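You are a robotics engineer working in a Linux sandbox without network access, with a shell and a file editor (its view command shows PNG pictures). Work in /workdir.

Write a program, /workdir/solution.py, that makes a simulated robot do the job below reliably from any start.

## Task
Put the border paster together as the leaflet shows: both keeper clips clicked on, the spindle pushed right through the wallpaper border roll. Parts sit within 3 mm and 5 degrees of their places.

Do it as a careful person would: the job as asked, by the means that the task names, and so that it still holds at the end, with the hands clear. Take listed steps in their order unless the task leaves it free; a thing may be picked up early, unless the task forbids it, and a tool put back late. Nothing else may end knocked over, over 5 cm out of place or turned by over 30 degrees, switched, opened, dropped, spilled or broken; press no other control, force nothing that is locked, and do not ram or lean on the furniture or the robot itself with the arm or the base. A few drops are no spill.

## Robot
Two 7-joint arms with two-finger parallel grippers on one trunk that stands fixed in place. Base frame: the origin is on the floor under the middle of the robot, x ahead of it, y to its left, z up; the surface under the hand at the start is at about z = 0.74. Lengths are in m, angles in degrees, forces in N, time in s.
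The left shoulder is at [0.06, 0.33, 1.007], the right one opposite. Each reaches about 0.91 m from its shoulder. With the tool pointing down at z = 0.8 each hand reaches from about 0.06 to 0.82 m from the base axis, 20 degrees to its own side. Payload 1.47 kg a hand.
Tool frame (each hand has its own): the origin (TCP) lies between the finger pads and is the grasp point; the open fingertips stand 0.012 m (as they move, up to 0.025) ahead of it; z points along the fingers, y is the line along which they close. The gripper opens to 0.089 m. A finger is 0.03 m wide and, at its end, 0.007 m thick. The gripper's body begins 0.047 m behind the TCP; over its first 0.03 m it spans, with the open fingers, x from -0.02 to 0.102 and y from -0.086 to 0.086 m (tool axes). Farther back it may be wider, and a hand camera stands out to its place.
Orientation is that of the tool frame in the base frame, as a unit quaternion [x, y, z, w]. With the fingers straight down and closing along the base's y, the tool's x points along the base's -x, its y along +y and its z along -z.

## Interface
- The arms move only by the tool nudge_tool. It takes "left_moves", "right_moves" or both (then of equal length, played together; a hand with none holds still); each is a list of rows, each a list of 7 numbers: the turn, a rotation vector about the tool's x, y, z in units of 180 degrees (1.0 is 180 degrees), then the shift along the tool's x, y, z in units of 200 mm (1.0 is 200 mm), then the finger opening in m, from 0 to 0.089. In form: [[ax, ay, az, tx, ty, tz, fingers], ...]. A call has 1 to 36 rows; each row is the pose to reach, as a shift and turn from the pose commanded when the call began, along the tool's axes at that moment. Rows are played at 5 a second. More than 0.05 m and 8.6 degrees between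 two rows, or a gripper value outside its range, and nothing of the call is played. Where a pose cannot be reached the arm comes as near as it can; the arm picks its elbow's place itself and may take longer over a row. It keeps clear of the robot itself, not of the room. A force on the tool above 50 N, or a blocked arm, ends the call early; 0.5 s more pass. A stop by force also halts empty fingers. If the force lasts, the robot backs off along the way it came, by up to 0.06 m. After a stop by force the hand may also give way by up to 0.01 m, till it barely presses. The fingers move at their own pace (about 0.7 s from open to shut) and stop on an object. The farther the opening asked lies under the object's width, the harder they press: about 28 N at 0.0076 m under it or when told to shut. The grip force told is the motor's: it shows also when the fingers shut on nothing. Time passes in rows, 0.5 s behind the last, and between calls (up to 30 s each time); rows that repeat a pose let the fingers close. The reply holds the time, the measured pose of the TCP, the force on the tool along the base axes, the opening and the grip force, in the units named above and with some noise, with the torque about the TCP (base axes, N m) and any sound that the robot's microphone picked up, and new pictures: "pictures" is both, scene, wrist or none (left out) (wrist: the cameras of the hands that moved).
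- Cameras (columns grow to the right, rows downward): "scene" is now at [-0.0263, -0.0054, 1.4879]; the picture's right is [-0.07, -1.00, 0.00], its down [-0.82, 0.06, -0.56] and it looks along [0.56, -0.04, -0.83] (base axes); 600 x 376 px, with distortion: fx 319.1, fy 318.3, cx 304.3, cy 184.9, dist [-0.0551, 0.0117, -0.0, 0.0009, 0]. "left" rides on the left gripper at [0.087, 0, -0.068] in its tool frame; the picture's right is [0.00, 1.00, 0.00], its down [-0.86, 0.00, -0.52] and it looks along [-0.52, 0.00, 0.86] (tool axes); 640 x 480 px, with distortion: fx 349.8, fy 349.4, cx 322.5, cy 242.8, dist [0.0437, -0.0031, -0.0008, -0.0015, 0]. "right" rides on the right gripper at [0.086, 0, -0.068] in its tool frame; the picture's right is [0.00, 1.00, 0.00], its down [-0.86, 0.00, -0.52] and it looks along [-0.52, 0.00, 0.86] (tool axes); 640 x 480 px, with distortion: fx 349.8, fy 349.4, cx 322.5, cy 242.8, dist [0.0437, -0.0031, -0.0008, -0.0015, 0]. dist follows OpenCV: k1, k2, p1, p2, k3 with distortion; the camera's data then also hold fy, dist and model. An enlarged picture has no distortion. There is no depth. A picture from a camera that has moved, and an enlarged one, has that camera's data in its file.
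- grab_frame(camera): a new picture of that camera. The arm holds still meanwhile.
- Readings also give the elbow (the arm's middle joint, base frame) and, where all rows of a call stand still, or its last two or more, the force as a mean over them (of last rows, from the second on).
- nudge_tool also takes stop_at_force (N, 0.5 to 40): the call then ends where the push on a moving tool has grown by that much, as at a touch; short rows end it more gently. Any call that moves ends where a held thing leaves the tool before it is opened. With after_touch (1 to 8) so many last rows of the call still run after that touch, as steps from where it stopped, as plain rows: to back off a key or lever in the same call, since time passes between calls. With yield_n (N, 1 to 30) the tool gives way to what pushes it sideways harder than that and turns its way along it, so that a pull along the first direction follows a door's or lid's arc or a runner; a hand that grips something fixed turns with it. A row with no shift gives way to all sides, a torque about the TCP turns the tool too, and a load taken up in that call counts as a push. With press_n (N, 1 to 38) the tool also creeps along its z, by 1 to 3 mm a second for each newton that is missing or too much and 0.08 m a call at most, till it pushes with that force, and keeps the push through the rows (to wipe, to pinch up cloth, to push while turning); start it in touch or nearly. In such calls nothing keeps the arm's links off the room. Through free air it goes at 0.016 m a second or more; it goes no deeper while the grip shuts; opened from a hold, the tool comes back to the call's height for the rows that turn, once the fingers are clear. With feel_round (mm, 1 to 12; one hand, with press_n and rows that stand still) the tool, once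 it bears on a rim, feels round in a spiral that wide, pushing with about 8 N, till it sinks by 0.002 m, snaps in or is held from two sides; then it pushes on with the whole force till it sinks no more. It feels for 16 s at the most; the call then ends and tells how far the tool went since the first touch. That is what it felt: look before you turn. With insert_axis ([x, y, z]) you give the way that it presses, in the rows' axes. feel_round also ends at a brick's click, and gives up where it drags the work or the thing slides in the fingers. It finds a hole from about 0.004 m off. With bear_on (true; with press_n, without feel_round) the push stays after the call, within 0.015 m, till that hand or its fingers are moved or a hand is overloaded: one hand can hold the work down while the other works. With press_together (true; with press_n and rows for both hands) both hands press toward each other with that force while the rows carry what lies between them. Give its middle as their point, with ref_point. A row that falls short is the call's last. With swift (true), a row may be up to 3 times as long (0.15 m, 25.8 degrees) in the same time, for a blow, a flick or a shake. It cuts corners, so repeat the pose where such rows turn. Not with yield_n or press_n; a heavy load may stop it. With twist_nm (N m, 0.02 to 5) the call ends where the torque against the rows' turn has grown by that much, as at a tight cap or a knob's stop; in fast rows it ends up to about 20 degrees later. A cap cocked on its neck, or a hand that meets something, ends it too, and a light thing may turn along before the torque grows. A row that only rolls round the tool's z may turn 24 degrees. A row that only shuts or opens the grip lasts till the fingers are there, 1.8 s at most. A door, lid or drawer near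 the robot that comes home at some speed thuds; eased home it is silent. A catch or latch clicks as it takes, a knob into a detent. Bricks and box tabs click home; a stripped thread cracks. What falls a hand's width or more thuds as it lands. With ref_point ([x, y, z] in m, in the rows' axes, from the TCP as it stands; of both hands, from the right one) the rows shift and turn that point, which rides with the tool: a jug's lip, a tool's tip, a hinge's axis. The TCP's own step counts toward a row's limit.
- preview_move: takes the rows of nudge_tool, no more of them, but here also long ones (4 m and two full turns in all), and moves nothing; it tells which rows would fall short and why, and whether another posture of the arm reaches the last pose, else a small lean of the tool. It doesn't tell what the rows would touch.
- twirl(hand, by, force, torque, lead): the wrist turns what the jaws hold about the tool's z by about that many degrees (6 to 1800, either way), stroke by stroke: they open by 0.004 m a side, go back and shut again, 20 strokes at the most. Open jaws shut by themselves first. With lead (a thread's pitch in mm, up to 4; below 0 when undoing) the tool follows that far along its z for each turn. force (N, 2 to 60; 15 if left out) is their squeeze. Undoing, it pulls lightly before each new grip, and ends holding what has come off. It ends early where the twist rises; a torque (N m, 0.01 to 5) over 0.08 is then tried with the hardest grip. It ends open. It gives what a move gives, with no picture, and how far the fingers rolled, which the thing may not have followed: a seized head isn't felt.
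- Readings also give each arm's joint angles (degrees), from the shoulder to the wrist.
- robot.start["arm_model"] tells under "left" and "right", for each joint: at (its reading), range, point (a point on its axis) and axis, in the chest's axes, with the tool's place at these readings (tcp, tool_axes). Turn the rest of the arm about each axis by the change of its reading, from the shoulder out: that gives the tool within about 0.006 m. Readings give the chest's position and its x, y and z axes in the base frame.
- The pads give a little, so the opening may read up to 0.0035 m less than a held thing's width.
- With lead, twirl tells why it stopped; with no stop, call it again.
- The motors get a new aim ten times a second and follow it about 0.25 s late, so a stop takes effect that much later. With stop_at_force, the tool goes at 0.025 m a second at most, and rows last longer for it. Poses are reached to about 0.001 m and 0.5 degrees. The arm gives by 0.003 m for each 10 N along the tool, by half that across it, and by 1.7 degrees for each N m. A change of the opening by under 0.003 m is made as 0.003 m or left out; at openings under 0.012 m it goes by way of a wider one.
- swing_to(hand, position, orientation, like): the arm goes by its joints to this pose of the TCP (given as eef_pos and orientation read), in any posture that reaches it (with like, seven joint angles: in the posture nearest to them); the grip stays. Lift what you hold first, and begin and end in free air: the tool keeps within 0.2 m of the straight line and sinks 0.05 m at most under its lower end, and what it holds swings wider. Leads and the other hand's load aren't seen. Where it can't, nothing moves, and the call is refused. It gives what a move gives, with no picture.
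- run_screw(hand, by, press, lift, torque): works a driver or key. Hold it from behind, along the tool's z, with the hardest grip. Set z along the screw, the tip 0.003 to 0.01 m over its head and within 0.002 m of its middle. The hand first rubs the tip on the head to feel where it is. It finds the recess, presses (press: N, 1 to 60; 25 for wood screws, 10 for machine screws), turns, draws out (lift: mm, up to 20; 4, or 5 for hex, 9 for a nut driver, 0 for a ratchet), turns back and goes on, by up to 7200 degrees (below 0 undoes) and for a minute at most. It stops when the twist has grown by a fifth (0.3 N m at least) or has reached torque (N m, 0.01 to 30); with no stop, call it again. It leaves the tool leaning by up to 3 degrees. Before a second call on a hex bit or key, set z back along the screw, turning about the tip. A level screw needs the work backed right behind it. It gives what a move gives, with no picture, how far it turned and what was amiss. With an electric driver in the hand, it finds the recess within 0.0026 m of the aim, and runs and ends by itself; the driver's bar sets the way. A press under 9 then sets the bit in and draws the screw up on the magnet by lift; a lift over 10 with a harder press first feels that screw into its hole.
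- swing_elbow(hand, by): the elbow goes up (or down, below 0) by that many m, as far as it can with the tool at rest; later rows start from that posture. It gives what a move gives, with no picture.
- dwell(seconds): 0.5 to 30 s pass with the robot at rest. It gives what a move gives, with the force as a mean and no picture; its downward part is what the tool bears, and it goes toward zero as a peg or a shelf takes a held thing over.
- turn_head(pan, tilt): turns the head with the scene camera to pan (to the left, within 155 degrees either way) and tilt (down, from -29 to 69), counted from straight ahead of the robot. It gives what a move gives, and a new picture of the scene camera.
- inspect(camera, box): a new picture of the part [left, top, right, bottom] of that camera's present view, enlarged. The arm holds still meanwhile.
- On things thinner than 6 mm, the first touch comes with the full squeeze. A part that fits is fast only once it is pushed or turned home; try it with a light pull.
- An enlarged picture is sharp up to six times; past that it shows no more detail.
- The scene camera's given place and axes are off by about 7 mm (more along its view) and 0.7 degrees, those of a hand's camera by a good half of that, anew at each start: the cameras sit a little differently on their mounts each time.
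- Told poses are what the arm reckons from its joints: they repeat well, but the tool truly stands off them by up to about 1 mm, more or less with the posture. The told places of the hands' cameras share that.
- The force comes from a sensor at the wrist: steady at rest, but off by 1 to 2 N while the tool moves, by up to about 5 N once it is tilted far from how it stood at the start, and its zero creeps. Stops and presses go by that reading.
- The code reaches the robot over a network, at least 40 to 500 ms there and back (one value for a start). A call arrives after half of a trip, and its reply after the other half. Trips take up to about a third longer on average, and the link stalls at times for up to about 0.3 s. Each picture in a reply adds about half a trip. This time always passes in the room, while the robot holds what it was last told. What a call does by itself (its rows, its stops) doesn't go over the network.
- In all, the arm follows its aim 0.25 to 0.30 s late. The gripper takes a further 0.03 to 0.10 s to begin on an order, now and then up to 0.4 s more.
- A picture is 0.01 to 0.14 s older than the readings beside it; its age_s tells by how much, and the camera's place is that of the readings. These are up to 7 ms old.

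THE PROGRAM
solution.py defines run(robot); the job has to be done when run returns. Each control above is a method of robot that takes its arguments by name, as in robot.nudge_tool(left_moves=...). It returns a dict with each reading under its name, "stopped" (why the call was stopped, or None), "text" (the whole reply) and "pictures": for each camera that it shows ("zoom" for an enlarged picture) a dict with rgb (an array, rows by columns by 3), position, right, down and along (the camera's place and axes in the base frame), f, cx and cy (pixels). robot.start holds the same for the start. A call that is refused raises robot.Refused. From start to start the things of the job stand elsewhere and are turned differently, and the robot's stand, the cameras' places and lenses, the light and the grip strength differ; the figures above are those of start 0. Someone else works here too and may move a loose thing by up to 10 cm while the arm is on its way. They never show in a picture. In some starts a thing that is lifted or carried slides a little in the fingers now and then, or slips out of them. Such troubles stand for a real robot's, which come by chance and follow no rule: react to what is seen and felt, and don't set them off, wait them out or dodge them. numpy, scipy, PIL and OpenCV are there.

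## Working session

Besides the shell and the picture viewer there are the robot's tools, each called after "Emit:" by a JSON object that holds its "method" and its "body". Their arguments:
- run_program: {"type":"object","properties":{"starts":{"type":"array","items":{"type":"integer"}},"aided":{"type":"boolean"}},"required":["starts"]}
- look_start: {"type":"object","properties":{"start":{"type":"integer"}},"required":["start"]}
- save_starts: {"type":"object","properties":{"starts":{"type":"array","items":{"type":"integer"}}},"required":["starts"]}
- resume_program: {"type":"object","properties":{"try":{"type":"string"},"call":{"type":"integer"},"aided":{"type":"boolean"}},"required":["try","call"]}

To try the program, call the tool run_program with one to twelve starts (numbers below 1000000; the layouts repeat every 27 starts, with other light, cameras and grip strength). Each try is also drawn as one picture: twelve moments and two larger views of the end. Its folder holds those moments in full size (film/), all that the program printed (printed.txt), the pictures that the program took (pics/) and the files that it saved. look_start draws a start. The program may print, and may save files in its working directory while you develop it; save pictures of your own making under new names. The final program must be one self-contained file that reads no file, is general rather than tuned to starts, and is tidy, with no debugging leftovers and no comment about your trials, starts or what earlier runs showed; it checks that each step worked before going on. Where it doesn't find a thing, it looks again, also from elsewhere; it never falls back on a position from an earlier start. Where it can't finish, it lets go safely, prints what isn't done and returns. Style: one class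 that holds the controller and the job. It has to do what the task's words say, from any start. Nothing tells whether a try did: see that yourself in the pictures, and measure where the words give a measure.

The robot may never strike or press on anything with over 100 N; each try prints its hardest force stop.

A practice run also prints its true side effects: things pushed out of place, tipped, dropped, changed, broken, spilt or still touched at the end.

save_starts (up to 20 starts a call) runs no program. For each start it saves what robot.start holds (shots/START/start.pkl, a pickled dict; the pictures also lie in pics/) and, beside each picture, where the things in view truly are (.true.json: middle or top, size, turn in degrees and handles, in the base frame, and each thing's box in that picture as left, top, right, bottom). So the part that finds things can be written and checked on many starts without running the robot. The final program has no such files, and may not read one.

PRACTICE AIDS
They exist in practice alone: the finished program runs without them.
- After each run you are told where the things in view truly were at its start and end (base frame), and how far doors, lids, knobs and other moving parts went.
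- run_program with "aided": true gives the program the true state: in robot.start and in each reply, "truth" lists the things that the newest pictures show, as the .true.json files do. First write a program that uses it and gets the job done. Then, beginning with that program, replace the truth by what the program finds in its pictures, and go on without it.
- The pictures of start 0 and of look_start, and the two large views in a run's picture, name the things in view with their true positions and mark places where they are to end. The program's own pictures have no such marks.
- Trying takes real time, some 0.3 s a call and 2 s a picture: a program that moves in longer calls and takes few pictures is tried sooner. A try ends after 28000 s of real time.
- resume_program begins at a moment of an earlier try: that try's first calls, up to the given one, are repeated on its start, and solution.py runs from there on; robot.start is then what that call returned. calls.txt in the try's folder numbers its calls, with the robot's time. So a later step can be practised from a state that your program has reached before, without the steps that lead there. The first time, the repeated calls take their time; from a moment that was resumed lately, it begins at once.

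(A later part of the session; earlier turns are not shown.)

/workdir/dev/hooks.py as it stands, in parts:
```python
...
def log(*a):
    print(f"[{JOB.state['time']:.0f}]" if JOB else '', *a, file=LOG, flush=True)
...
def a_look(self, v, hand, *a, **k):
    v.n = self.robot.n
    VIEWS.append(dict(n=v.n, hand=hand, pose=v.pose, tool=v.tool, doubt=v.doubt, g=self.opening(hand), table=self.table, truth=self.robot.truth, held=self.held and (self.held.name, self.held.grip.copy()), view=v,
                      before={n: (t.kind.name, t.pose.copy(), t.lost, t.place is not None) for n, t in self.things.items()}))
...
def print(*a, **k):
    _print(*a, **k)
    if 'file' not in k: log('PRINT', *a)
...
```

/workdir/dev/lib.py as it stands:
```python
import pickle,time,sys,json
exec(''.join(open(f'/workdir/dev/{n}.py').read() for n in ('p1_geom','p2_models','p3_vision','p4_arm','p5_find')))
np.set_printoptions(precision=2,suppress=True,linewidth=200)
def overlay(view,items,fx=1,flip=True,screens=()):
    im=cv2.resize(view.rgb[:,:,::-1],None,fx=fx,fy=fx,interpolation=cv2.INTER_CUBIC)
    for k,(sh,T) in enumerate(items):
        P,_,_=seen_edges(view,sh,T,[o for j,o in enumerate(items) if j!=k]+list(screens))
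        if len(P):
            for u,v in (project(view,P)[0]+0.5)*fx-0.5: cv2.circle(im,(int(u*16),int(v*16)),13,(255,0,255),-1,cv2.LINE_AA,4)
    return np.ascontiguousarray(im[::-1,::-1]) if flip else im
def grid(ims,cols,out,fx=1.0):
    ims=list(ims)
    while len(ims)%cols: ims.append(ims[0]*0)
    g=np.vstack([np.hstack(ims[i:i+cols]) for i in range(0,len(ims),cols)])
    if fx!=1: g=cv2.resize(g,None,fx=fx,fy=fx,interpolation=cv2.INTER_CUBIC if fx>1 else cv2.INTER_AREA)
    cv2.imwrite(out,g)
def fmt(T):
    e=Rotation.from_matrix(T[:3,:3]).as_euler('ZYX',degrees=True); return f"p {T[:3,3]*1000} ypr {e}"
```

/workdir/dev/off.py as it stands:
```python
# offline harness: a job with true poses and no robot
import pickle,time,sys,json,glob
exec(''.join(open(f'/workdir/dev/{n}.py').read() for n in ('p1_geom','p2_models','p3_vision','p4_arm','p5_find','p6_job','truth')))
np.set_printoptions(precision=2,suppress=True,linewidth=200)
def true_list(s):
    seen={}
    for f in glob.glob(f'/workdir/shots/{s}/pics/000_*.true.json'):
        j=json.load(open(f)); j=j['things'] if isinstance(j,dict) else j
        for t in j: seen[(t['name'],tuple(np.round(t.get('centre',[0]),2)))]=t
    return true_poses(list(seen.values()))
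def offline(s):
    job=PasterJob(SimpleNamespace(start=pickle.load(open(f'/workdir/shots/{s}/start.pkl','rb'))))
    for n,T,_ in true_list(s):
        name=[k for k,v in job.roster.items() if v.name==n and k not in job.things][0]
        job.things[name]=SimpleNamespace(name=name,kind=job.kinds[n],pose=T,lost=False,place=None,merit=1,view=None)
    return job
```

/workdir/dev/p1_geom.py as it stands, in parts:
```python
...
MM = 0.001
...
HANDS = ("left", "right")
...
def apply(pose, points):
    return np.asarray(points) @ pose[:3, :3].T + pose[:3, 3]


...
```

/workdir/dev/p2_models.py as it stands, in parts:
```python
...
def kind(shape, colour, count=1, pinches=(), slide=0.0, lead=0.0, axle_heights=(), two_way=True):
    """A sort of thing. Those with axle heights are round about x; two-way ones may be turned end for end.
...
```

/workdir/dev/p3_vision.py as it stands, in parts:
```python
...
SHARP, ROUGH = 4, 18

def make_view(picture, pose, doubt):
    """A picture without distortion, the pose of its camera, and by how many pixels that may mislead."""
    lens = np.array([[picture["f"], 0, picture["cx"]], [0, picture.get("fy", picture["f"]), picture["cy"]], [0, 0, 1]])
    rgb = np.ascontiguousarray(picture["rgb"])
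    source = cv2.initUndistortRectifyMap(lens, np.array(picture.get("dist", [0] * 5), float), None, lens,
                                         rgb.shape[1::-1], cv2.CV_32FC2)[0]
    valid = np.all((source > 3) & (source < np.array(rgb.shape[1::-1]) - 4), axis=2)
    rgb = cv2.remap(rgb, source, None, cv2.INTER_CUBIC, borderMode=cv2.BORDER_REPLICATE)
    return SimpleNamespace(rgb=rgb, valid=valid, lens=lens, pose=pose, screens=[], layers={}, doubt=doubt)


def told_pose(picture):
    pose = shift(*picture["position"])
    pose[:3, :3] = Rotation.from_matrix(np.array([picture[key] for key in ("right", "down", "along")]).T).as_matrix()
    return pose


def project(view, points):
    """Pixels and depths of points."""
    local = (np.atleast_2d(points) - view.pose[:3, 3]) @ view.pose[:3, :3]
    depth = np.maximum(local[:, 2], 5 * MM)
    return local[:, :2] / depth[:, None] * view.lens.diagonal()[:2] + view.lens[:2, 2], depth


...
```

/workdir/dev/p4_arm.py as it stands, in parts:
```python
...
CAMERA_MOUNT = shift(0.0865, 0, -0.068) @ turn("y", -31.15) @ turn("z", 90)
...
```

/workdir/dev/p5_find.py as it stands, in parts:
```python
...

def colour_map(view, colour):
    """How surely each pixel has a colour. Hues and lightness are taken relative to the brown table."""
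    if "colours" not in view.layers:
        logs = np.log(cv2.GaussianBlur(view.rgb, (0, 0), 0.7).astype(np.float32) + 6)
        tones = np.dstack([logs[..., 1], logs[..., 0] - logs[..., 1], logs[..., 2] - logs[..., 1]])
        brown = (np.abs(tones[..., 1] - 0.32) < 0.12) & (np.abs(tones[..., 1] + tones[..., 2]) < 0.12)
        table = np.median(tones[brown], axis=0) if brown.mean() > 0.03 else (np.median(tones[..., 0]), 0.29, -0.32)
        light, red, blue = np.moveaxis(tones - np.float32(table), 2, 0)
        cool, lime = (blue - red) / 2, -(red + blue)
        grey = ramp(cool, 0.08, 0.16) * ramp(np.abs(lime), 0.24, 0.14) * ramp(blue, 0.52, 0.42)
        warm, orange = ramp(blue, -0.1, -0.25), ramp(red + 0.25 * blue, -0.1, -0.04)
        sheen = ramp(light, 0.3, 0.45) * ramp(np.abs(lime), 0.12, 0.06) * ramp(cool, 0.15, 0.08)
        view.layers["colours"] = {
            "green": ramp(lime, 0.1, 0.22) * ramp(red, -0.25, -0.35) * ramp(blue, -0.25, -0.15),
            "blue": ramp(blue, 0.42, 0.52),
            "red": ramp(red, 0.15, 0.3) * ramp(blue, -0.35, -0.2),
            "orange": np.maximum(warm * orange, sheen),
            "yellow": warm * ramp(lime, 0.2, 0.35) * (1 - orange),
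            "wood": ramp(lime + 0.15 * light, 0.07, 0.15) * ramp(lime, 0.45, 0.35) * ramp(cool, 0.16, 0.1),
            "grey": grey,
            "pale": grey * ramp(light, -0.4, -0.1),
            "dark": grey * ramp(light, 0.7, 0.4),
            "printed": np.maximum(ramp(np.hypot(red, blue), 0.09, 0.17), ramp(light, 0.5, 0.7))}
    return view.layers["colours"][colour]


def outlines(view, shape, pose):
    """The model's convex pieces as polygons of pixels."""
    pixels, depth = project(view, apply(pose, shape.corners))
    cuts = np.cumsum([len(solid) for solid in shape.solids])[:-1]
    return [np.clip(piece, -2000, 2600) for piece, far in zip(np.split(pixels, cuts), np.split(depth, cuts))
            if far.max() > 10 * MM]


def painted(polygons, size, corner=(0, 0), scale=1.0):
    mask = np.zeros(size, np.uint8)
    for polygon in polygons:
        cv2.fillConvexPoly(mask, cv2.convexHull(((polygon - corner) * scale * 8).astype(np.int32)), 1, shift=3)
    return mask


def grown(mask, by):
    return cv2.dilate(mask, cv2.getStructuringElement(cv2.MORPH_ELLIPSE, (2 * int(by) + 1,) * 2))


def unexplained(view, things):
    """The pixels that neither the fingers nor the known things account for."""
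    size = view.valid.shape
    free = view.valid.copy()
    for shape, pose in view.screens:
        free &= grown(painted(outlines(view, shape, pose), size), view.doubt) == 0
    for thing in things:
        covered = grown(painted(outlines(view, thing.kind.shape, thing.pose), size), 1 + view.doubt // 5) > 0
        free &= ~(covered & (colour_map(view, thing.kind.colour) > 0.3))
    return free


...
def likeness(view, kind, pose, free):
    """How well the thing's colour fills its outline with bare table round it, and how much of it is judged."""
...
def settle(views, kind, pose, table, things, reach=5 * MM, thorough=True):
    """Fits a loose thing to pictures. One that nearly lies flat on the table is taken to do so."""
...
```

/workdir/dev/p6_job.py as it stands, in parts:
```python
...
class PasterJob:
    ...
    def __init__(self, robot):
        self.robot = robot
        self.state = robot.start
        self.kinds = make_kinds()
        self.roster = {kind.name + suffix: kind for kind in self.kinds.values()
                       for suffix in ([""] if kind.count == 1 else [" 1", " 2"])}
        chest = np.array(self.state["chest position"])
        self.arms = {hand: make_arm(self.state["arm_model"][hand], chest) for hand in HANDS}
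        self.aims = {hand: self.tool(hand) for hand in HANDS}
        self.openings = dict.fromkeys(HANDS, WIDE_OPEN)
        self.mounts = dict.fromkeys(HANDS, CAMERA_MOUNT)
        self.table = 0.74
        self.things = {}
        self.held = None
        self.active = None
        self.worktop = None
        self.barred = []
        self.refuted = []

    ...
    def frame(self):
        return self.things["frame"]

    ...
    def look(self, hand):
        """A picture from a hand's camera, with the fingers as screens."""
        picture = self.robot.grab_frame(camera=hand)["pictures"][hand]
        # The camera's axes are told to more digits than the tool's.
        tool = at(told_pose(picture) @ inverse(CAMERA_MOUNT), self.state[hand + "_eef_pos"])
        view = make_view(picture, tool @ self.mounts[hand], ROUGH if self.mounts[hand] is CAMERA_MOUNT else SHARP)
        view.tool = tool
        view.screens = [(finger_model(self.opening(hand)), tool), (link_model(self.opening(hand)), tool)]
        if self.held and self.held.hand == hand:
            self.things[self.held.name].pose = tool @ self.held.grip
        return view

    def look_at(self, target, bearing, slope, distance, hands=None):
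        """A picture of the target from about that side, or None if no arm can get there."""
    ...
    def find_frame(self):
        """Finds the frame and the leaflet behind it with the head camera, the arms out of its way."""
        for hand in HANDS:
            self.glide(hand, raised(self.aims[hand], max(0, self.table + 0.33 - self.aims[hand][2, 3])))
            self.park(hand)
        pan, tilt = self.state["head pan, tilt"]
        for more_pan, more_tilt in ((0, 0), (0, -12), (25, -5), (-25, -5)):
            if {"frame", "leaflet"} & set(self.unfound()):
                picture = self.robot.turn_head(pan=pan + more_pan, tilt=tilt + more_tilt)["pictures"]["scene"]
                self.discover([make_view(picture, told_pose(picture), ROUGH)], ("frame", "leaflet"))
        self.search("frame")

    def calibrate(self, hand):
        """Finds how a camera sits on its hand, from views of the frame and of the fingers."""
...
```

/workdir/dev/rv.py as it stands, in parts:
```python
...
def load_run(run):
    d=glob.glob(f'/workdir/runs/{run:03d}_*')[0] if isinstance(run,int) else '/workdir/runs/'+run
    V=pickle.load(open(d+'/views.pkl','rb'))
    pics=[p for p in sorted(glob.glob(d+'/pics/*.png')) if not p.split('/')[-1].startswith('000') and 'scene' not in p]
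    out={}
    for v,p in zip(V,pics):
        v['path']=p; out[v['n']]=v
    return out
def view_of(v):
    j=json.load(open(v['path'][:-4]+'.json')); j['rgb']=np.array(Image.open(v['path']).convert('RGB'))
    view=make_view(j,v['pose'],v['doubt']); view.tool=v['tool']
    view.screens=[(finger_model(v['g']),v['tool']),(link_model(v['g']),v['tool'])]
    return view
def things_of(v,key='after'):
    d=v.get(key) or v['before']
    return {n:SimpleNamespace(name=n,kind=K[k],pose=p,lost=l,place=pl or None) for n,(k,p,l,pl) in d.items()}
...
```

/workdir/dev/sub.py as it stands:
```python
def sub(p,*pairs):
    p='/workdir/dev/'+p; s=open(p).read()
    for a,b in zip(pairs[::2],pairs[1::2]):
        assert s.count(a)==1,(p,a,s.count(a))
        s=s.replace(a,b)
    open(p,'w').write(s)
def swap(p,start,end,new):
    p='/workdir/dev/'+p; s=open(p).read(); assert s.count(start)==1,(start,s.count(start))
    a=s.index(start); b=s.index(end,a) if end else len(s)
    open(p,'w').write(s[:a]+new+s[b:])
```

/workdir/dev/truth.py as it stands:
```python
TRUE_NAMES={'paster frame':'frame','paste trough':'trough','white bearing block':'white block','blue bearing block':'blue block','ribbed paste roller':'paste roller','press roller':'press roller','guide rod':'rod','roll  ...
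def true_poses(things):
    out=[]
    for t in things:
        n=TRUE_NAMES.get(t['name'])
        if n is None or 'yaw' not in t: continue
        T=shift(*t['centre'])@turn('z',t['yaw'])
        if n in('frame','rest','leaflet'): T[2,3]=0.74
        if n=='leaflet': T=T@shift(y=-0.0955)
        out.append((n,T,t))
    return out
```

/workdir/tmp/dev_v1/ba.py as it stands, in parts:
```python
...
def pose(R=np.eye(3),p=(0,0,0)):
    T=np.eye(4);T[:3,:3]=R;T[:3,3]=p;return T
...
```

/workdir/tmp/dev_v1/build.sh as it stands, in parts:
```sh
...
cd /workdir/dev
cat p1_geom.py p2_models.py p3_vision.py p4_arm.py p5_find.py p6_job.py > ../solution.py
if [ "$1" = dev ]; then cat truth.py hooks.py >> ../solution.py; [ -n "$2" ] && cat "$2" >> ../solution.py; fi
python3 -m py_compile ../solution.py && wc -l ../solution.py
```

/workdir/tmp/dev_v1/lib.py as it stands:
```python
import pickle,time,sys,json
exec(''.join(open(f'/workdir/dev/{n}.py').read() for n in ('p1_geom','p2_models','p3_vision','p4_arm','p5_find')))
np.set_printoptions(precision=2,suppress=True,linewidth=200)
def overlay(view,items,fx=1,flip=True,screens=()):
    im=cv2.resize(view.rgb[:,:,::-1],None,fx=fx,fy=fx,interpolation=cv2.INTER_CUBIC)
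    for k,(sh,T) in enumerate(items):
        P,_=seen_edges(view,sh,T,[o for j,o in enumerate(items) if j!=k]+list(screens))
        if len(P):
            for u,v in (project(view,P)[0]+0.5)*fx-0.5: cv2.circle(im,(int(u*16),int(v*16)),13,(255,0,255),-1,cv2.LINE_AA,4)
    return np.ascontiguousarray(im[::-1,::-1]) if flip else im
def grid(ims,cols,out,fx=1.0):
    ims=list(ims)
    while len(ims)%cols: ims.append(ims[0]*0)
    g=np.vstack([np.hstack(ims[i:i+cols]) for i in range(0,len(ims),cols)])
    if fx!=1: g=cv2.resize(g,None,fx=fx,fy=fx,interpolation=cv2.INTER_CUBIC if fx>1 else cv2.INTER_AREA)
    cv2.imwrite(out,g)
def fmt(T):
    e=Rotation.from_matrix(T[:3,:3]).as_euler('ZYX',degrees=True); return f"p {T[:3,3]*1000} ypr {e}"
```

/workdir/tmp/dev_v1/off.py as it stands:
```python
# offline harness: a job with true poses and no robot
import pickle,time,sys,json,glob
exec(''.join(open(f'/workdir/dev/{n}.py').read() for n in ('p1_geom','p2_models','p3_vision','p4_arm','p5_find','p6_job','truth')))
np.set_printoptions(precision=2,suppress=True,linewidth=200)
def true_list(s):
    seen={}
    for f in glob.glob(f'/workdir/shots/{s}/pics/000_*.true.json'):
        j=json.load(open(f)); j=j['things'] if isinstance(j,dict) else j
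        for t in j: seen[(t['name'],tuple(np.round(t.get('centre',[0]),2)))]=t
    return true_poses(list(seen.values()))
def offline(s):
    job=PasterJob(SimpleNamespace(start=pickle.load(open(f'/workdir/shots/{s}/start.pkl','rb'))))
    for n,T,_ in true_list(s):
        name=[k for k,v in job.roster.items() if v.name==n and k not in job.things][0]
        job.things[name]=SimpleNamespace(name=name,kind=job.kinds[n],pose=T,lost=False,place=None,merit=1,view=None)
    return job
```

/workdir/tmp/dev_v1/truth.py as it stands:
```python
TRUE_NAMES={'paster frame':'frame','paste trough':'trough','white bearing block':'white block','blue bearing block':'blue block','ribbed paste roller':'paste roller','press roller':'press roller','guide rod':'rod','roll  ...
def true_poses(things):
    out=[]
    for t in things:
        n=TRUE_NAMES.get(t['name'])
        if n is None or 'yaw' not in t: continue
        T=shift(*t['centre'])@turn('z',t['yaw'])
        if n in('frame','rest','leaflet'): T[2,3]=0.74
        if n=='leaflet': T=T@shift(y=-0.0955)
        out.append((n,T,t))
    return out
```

View /workdir/tmp/v.png

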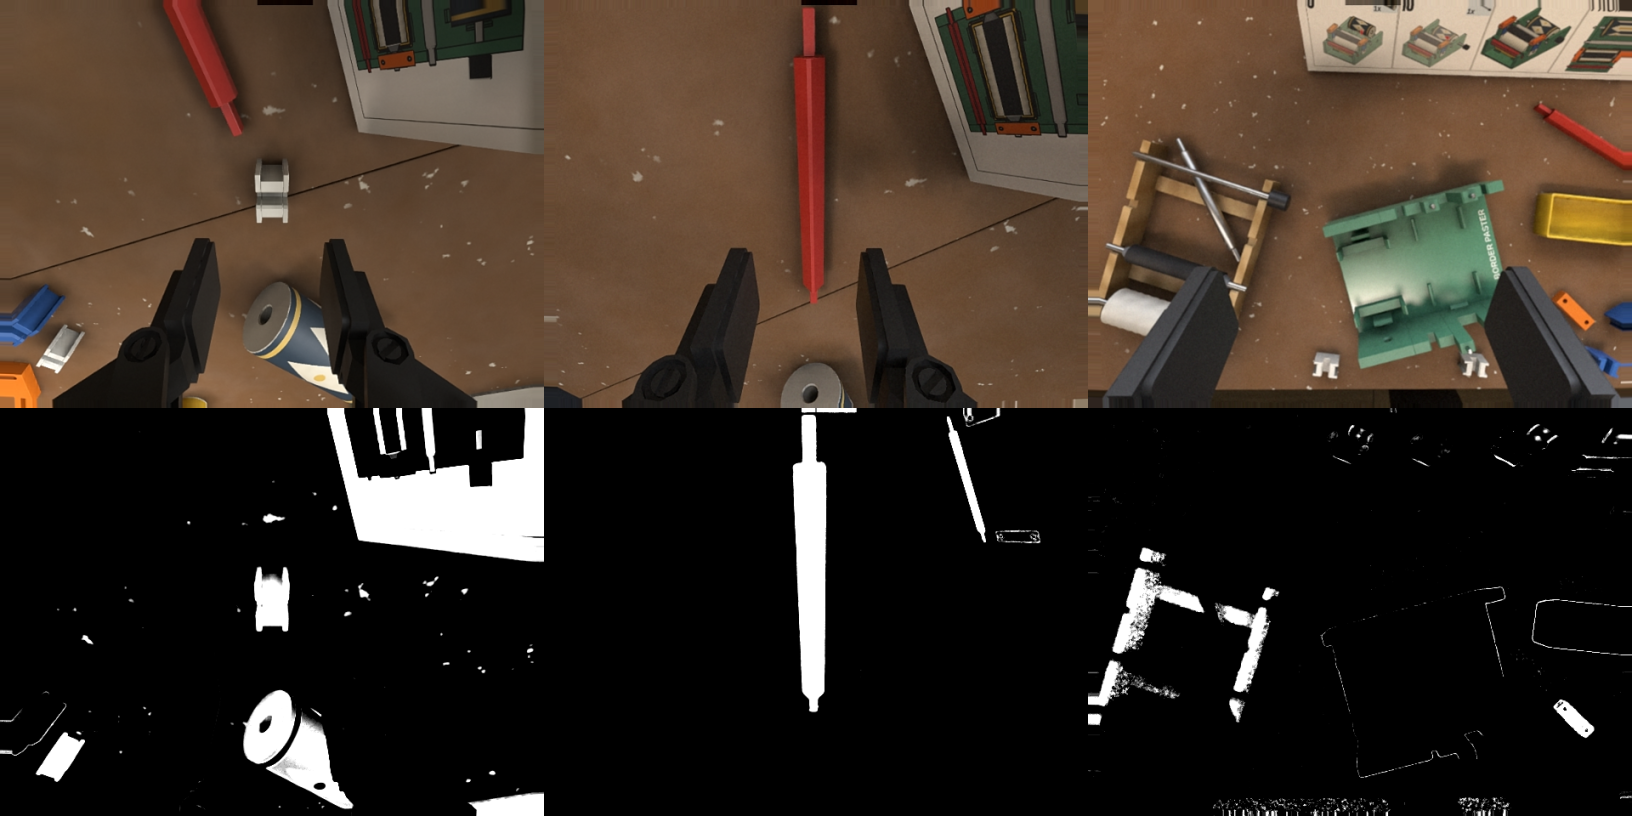

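```bash
cd /workdir && cat > tmp/m.py <<'E'
exec(open('dev/rv.py').read().split("if __name__")[0])
ims=[]
for run,n,name in (('013_start9',74,'white block 1'),('013_start5',210,'wiper')):
    V=load_run(run); v=V[n]; view=view_of(v); T=things_of(v,'before'); t=T[name]
    others=[o for k,o in T.items() if k!=name and not o.lost]
    fit=settle([view],t.kind,t.pose,v['table'],others,4*MM); free=unexplained(view,others)
    print(fit.share,fit.count,likeness(view,t.kind,fit.pose,free),fmt(T['leaflet'].pose))
    print([ (a,fmt(b)) for a,b,_ in true_poses(v['truth']) if a=='leaflet'], [t for t in v['truth'] if t['name']=='leaflet'])
    ims.append(overlay(view,[(o.kind.shape,o.pose) for o in T.values()],1,False))
grid(ims,2,'tmp/v.png')
E
python3 tmp/m.py
```

```text
0.9725609756097561 328 (0.0, 0.0) p [629.83 -41.94 740.84] ypr [-87.69   0.03   0.14]
[('leaflet', 'p [626.56 -46.33 740.  ] ypr [-88.   0.   0.]')] [{'name': 'leaflet', 'centre': [0.722, -0.043, 0.873], 'size': [0.42, 0.193, 0.265], 'yaw': -88.0, 'tilt': 0, 'foot_top_z': [0.74, 1.005]}]
0.9666666666666667 360 (np.float32(0.972615), np.float64(0.0708167954877794)) p [675.08  27.98 735.05] ypr [-91.63   0.15  -0.22]
[('leaflet', 'p [674.56  17.33 740.  ] ypr [-92.   0.   0.]')] [{'name': 'leaflet', 'centre': [0.77, 0.014, 0.873], 'size': [0.42, 0.193, 0.265], 'yaw': -92.0, 'tilt': 0, 'foot_top_z': [0.74, 1.005]}]
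```

View /workdir/tmp/v.png

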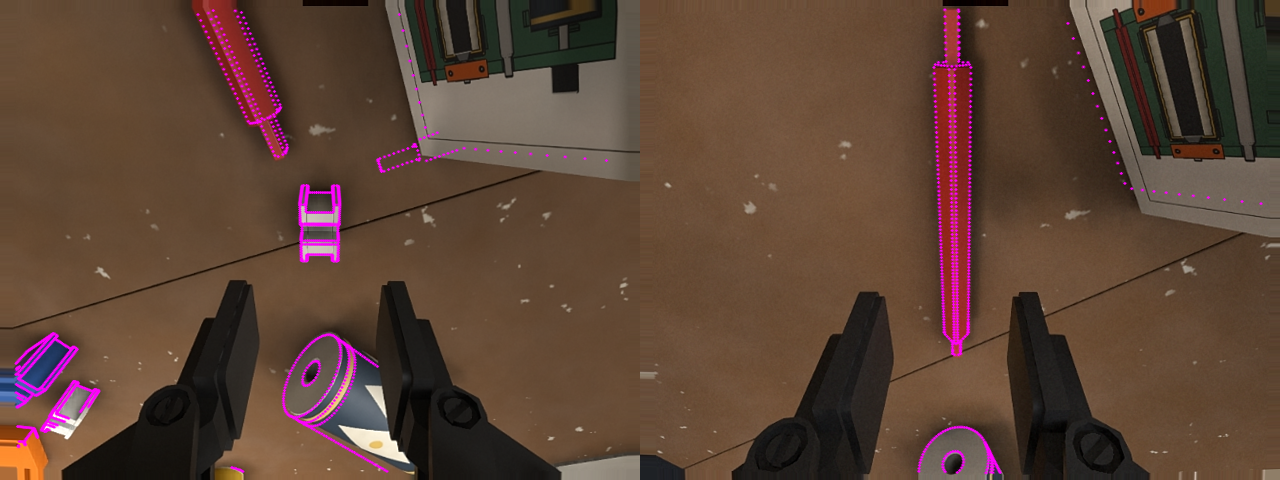

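```bash
cd /workdir && for d in runs/013_*; do echo $d; ls -l --time-style=full-iso $d/pics | sed -n '2p;$p' | cut -c24-; ls -l --time-style=full-iso $d/log.txt | cut -c24-; tail -1 $d/log.txt; done; cat > tmp/m.py <<'E'
exec(open('dev/rv.py').read().split("if __name__")[0])
def tones(rgb):
    logs = np.log(cv2.GaussianBlur(rgb, (0, 0), 0.7).astype(np.float32) + 6)
    return np.dstack([logs[..., 1], logs[..., 0] - logs[..., 1], logs[..., 2] - logs[..., 1]])
def tint(rgb):
    t=tones(rgb).reshape(-1,3); t=t[t[:,0]>np.median(t[:,0])-0.5][:,1:]
    w=t[:,0]-t[:,1]; c=np.median(t[w>np.percentile(w,60)],axis=0)
    for _ in range(5): c=np.median(t[np.abs(t-c).max(1)<0.08],axis=0)
    return c,(np.abs(t-c).max(1)<0.08).mean()
for s in range(20):
    o=[]
    for c in ('scene','left','right'):
        rgb=np.array(Image.open(f'shots/{s}/pics/000_{c}.png').convert('RGB')); a,b=tint(rgb); o.append(f'{a} {b:.2f}')
    print(s,*o,sep='   ')
E
python3 tmp/m.py
```

```text
runs/013_start0
t    276 1970-01-01 00:00:00.000000000 +0000 000_left.json
t 372676 1970-01-01 00:00:00.000000000 +0000 553_right.png
t 17144 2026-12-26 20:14:03.426282506 +0000 runs/013_start0/log.txt
[938] END cpu 110
runs/013_start1
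t    269 1970-01-01 00:00:00.000000000 +0000 000_left.json
t 439550 1970-01-01 00:00:00.000000000 +0000 153_left.png
t 5495 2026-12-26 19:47:32.466215402 +0000 runs/013_start1/log.txt
[294] END cpu 65
runs/013_start5
t    275 1970-01-01 00:00:00.000000000 +0000 000_left.json
t 416276 1970-01-01 00:00:00.000000000 +0000 276_right.png
t 7229 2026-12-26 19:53:00.953585193 +0000 runs/013_start5/log.txt
[526] END cpu 95
runs/013_start9
t    276 1970-01-01 00:00:00.000000000 +0000 000_left.json
t 333983 1970-01-01 00:00:00.000000000 +0000 122_right.png
t 3274 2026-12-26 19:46:15.616849654 +0000 runs/013_start9/log.txt
[222] END cpu 48
0   [ 0.26 -0.3 ] 0.30   [ 0.29 -0.32] 0.46   [ 0.26 -0.34] 0.50
1   [ 0.3  -0.31] 0.34   [ 0.3 -0.3] 0.45   [-0.07 -0.11] 0.55
2   [ 0.33 -0.35] 0.27   [ 0.39 -0.37] 0.54   [ 0.31 -0.31] 0.48
3   [ 0.26 -0.32] 0.20   [ 0.23 -0.3 ] 0.48   [ 0.24 -0.27] 0.45
4   [ 0.08 -0.09] 0.42   [ 0.3  -0.33] 0.45   [ 0.27 -0.29] 0.53
5   [ 0.28 -0.28] 0.25   [ 0.33 -0.33] 0.52   [ 0.29 -0.3 ] 0.50
6   [ 0.1  -0.14] 0.38   [ 0.31 -0.36] 0.51   [ 0.29 -0.33] 0.52
7   [ 0.28 -0.33] 0.23   [ 0.3  -0.37] 0.56   [ 0.27 -0.36] 0.53
8   [ 0.31 -0.35] 0.17   [ 0.33 -0.33] 0.53   [ 0.33 -0.3 ] 0.56
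9   [ 0.31 -0.32] 0.24   [ 0.28 -0.32] 0.46   [ 0.27 -0.29] 0.53
10   [ 0.26 -0.32] 0.26   [ 0.33 -0.35] 0.63   [ 0.28 -0.31] 0.53
11   [ 0.23 -0.28] 0.32   [ 0.23 -0.27] 0.49   [ 0.27 -0.3 ] 0.51
12   [ 0.31 -0.3 ] 0.28   [ 0.32 -0.33] 0.46   [ 0.3  -0.32] 0.48
13   [ 0.32 -0.37] 0.36   [ 0.3  -0.35] 0.58   [ 0.28 -0.35] 0.50
14   [ 0.28 -0.3 ] 0.20   [ 0.3  -0.31] 0.44   [ 0.32 -0.33] 0.40
15   [ 0.23 -0.27] 0.20   [ 0.3  -0.36] 0.55   [ 0.28 -0.32] 0.54
16   [ 0.29 -0.31] 0.24   [ 0.27 -0.33] 0.54   [ 0.3  -0.32] 0.53
17   [ 0.23 -0.26] 0.24   [ 0.26 -0.31] 0.54   [ 0.24 -0.27] 0.55
18   [ 0.31 -0.32] 0.28   [ 0.26 -0.31] 0.57   [ 0.27 -0.31] 0.64
19   [ 0.3  -0.31] 0.24   [ 0.31 -0.31] 0.52   [ 0.28 -0.29] 0.55
```

```bash
cd /workdir && cat > tmp/m.py <<'E'
import cv2,numpy as np
ims=[]
for s in (4,6,8,14,15,3):
    im=cv2.imread(f'/workdir/shots/{s}/pics/000_scene.png'); cv2.putText(im,str(s),(5,20),0,0.6,(0,255,255),2); ims.append(im)
cv2.imwrite('/workdir/tmp/v.png',cv2.resize(np.vstack([np.hstack(ims[i:i+3]) for i in range(0,6,3)]),None,fx=0.85,fy=0.85,interpolation=cv2.INTER_AREA))
E
python3 tmp/m.py
```

```text
(no output)
```

View /workdir/tmp/v.png

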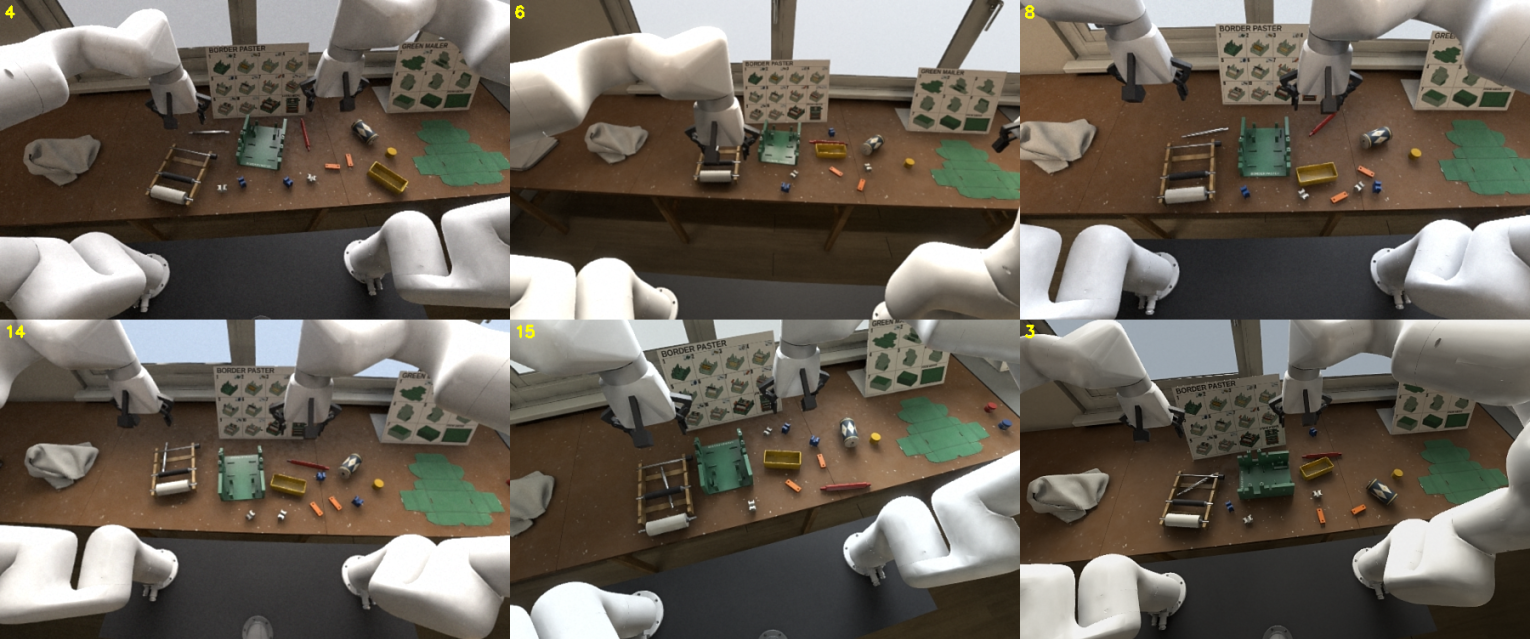

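```bash
cd /workdir && sed -i 's/c=np.median(t\[w>np.percentile(w,60)\],axis=0)/c=np.median(t[w>np.percentile(w,75)],axis=0)/' tmp/m.py; cat > tmp/m.py <<'E'
exec(open('dev/off.py').read())
from PIL import Image
def tones(rgb):
    logs = np.log(cv2.GaussianBlur(rgb, (0, 0), 0.7).astype(np.float32) + 6)
    return np.dstack([logs[..., 1], logs[..., 0] - logs[..., 1], logs[..., 2] - logs[..., 1]])
def tint(rgb):
    t=tones(rgb).reshape(-1,3); t=t[t[:,0]>np.median(t[:,0])-0.8][:,1:]
    w=t[:,0]-t[:,1]; c=np.median(t[w>np.percentile(w,80)],axis=0)
    for _ in range(5): c=np.median(t[np.abs(t-c).max(1)<0.08],axis=0)
    return c
print(np.array([np.concatenate([tint(np.array(Image.open(f'shots/{s}/pics/000_{c}.png').convert('RGB'))) for c in ('scene','left','right')]) for s in range(20)]).T)
im=np.full((800,1400,3),255,np.uint8); R={}
for s in range(20):
    L=true_list(s); F=[T for n,T,_ in L if n=='frame'][0]
    R.setdefault('F',[]).append(F[:2,3])
    for n,T,t in L: R.setdefault(n,[]).append((T-F)[:2,3])
for n,p in R.items(): p=np.array(p)*1000; print(n,len(p),p.min(0).round(),p.mean(0).round(),p.max(0).round())
E
python3 tmp/m.py
```

```text
[[ 0.26  0.3   0.33  0.26  0.28  0.28  0.28  0.27  0.32  0.31  0.26  0.23  0.31  0.32  0.28  0.26  0.3   0.23  0.3   0.3 ]
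 [-0.3  -0.31 -0.35 -0.32 -0.29 -0.28 -0.35 -0.34 -0.35 -0.33 -0.32 -0.28 -0.31 -0.37 -0.3  -0.35 -0.32 -0.26 -0.34 -0.32]
 [ 0.29  0.3   0.39  0.23  0.3   0.33  0.31  0.3   0.33  0.28  0.34  0.23  0.32  0.3   0.3   0.3   0.27  0.26  0.26  0.31]
 [-0.32 -0.3  -0.37 -0.3  -0.33 -0.34 -0.36 -0.37 -0.33 -0.32 -0.35 -0.27 -0.34 -0.35 -0.32 -0.36 -0.33 -0.31 -0.31 -0.31]
 [ 0.26 -0.07  0.31  0.24  0.27  0.29  0.28  0.27  0.34  0.27  0.28  0.27  0.3   0.28  0.32  0.28  0.3   0.24  0.27  0.28]
 [-0.34 -0.11 -0.31 -0.27 -0.29 -0.3  -0.34 -0.36 -0.3  -0.3  -0.31 -0.31 -0.32 -0.35 -0.33 -0.33 -0.32 -0.27 -0.31 -0.29]]
F 20 [353. -71.] [476.  18.] [732. 130.]
frame 20 [0. 0.] [0. 0.] [0. 0.]
trough 20 [-189. -451.] [ -15. -232.] [ 150. -151.]
white block 40 [-189. -406.] [ -79. -150.] [229. 168.]
blue block 40 [-237. -457.] [ -56. -199.] [226. 143.]
paste roller 20 [-210.   75.] [-128.  253.] [-35. 343.]
press roller 20 [-143.  215.] [-46. 270.] [ 30. 322.]
rod 20 [-165.  203.] [ 47. 260.] [162. 342.]
spindle 20 [-31. 208.] [ 71. 262.] [149. 304.]
wiper 20 [-197. -432.] [  88. -243.] [224. -66.]
roll 20 [-128. -492.] [  36. -419.] [ 147. -331.]
clip 40 [-204. -480.] [-113. -312.] [  53. -140.]
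rest 19 [-120.  215.] [-17. 271.] [ 54. 315.]
leaflet 13 [146. -90.] [207.   5.] [289. 108.]
```

```bash
cd /workdir && cat > tmp/e.py <<'E'
exec(open('dev/sub.py').read())
sub('p3_vision.py','''def make_view(picture, pose, doubt):
    """A picture without distortion, the pose of its camera, and by how many pixels that may mislead."""''','''def make_view(picture, pose, doubt, tint):
    """A picture without distortion, its camera's pose, by how many pixels that may mislead, and the table's tint."""''',
'screens=[], layers={}, doubt=doubt)','screens=[], layers={}, doubt=doubt, tint=tint)')
swap('p5_find.py','def colour_map(view, colour):','        cool, lime =','''def tones_of(rgb):
    """Each pixel's lightness, redness and blueness. A camera's colour cast only adds a constant to them."""
    logs = np.log(cv2.GaussianBlur(rgb, (0, 0), 0.7).astype(np.float32) + 6)
    return np.dstack([logs[..., 1], logs[..., 0] - logs[..., 1], logs[..., 2] - logs[..., 1]])


def table_tint(picture):
    """The redness and blueness of the brown table, the warmest large area in a picture."""
    tones = tones_of(np.ascontiguousarray(picture["rgb"])).reshape(-1, 3)
    tints = tones[tones[:, 0] > np.median(tones[:, 0]) - 0.8, 1:]
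    warmth = tints[:, 0] - tints[:, 1]
    tint = np.median(tints[warmth >= np.percentile(warmth, 80)], axis=0)
    for _ in range(5):
        misses = np.abs(tints - tint).max(axis=1)
        tint = np.median(tints[misses < misses.min() + 0.08], axis=0)
    return tint


def colour_map(view, colour):
    """How surely each pixel has a colour. Hues and lightness are taken relative to the table's."""
    if "colours" not in view.layers:
        tones = tones_of(view.rgb)
        brown = np.abs(tones[..., 1:] - view.tint).max(axis=2) < 0.09
        table = np.median(tones[brown], axis=0) if brown.mean() > 0.03 else (np.median(tones[..., 0]), *view.tint)
        light, red, blue = np.moveaxis(tones - np.float32(table), 2, 0)
''')
swap('p5_find.py','def outlines(view, shape, pose):','def painted','''def outlines(view, shape, pose):
    """The model's convex pieces as polygons of pixels; what lies behind the camera is cut off."""
    corners, polygons = apply(pose, shape.corners), []
    depths = (corners - view.pose[:3, 3]) @ view.pose[:3, 2] - 15 * MM
    cuts = np.cumsum([len(solid) for solid in shape.solids])[:-1]
    if depths.min() > 0:
        return np.split(project(view, corners)[0], cuts)
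    for solid, depth in zip(np.split(corners, cuts), np.split(depths, cuts)):
        front, back = np.nonzero((depth[:, None] > 0) & (depth <= 0))
        cut = solid[front] + (solid[back] - solid[front]) * (depth[front] / (depth[front] - depth[back]))[:, None]
        if depth.max() > 0:
            polygons.append(project(view, np.vstack([solid[depth > 0], cut]))[0])
    return polygons


''')
sub('p5_find.py','''        covered = grown(painted(outlines(view, thing.kind.shape, thing.pose), size), 1 + view.doubt // 5) > 0
        free &= ~(covered & (colour_map(view, thing.kind.colour) > 0.3))''','''        margin = 1 + view.doubt // 5 + 10 * (thing.name == "leaflet")
        covered = grown(painted(outlines(view, thing.kind.shape, thing.pose), size), margin) > 0
        free &= ~(covered & (colour_map(view, thing.kind.colour) > 0.3))''')
sub('p6_job.py','''        self.table = 0.74
''','''        self.tints = {camera: table_tint(picture) for camera, picture in self.state["pictures"].items()}
        self.table = 0.74
''','''        view = make_view(picture, tool @ self.mounts[hand], ROUGH if self.mounts[hand] is CAMERA_MOUNT else SHARP)
''','''        doubt = ROUGH if self.mounts[hand] is CAMERA_MOUNT else SHARP
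        view = make_view(picture, tool @ self.mounts[hand], doubt, self.tints[hand])
''','told_pose(picture), ROUGH)]','told_pose(picture), ROUGH, self.tints["scene"])]')
sub('hooks.py',"doubt=v.doubt, g=","doubt=v.doubt, tint=v.tint, g=")
sub('rv.py',"view=make_view(j,v['pose'],v['doubt'])","view=make_view(j,v['pose'],v['doubt'],v['tint'] if 'tint' in v else table_tint(dict(rgb=np.array(Image.open(v['path'].rsplit('/',1)[0]+'/000_'+v['hand']+'.png').convert('RGB')))))")
E
python3 tmp/e.py && cat > dev/x_survey.py <<'E'
def MAIN(job):
    job.find_frame()
    for hand in HANDS[::-1]: job.calibrate(hand)
    for ahead, aside in ((0.03, 0.32), (-0.1, 0.24), (0.02, 0.04), (-0.1, -0.14), (0.07, -0.26), (-0.05, -0.42)):
        v = job.look_at(job.frame.pose[:3, 3] + [ahead, aside, 0], 180, 80, 0.38)
        log('view', ahead, aside, v is not None and v.n)
E
dev/build.sh dev x_survey.py; python3 -c "
import pickle;d=pickle.load(open('/workdir/shots/0/start.pkl','rb'));print(d['pictures'].keys())"
```

```text
1809 ../solution.py
dict_keys(['scene', 'right', 'left'])
```

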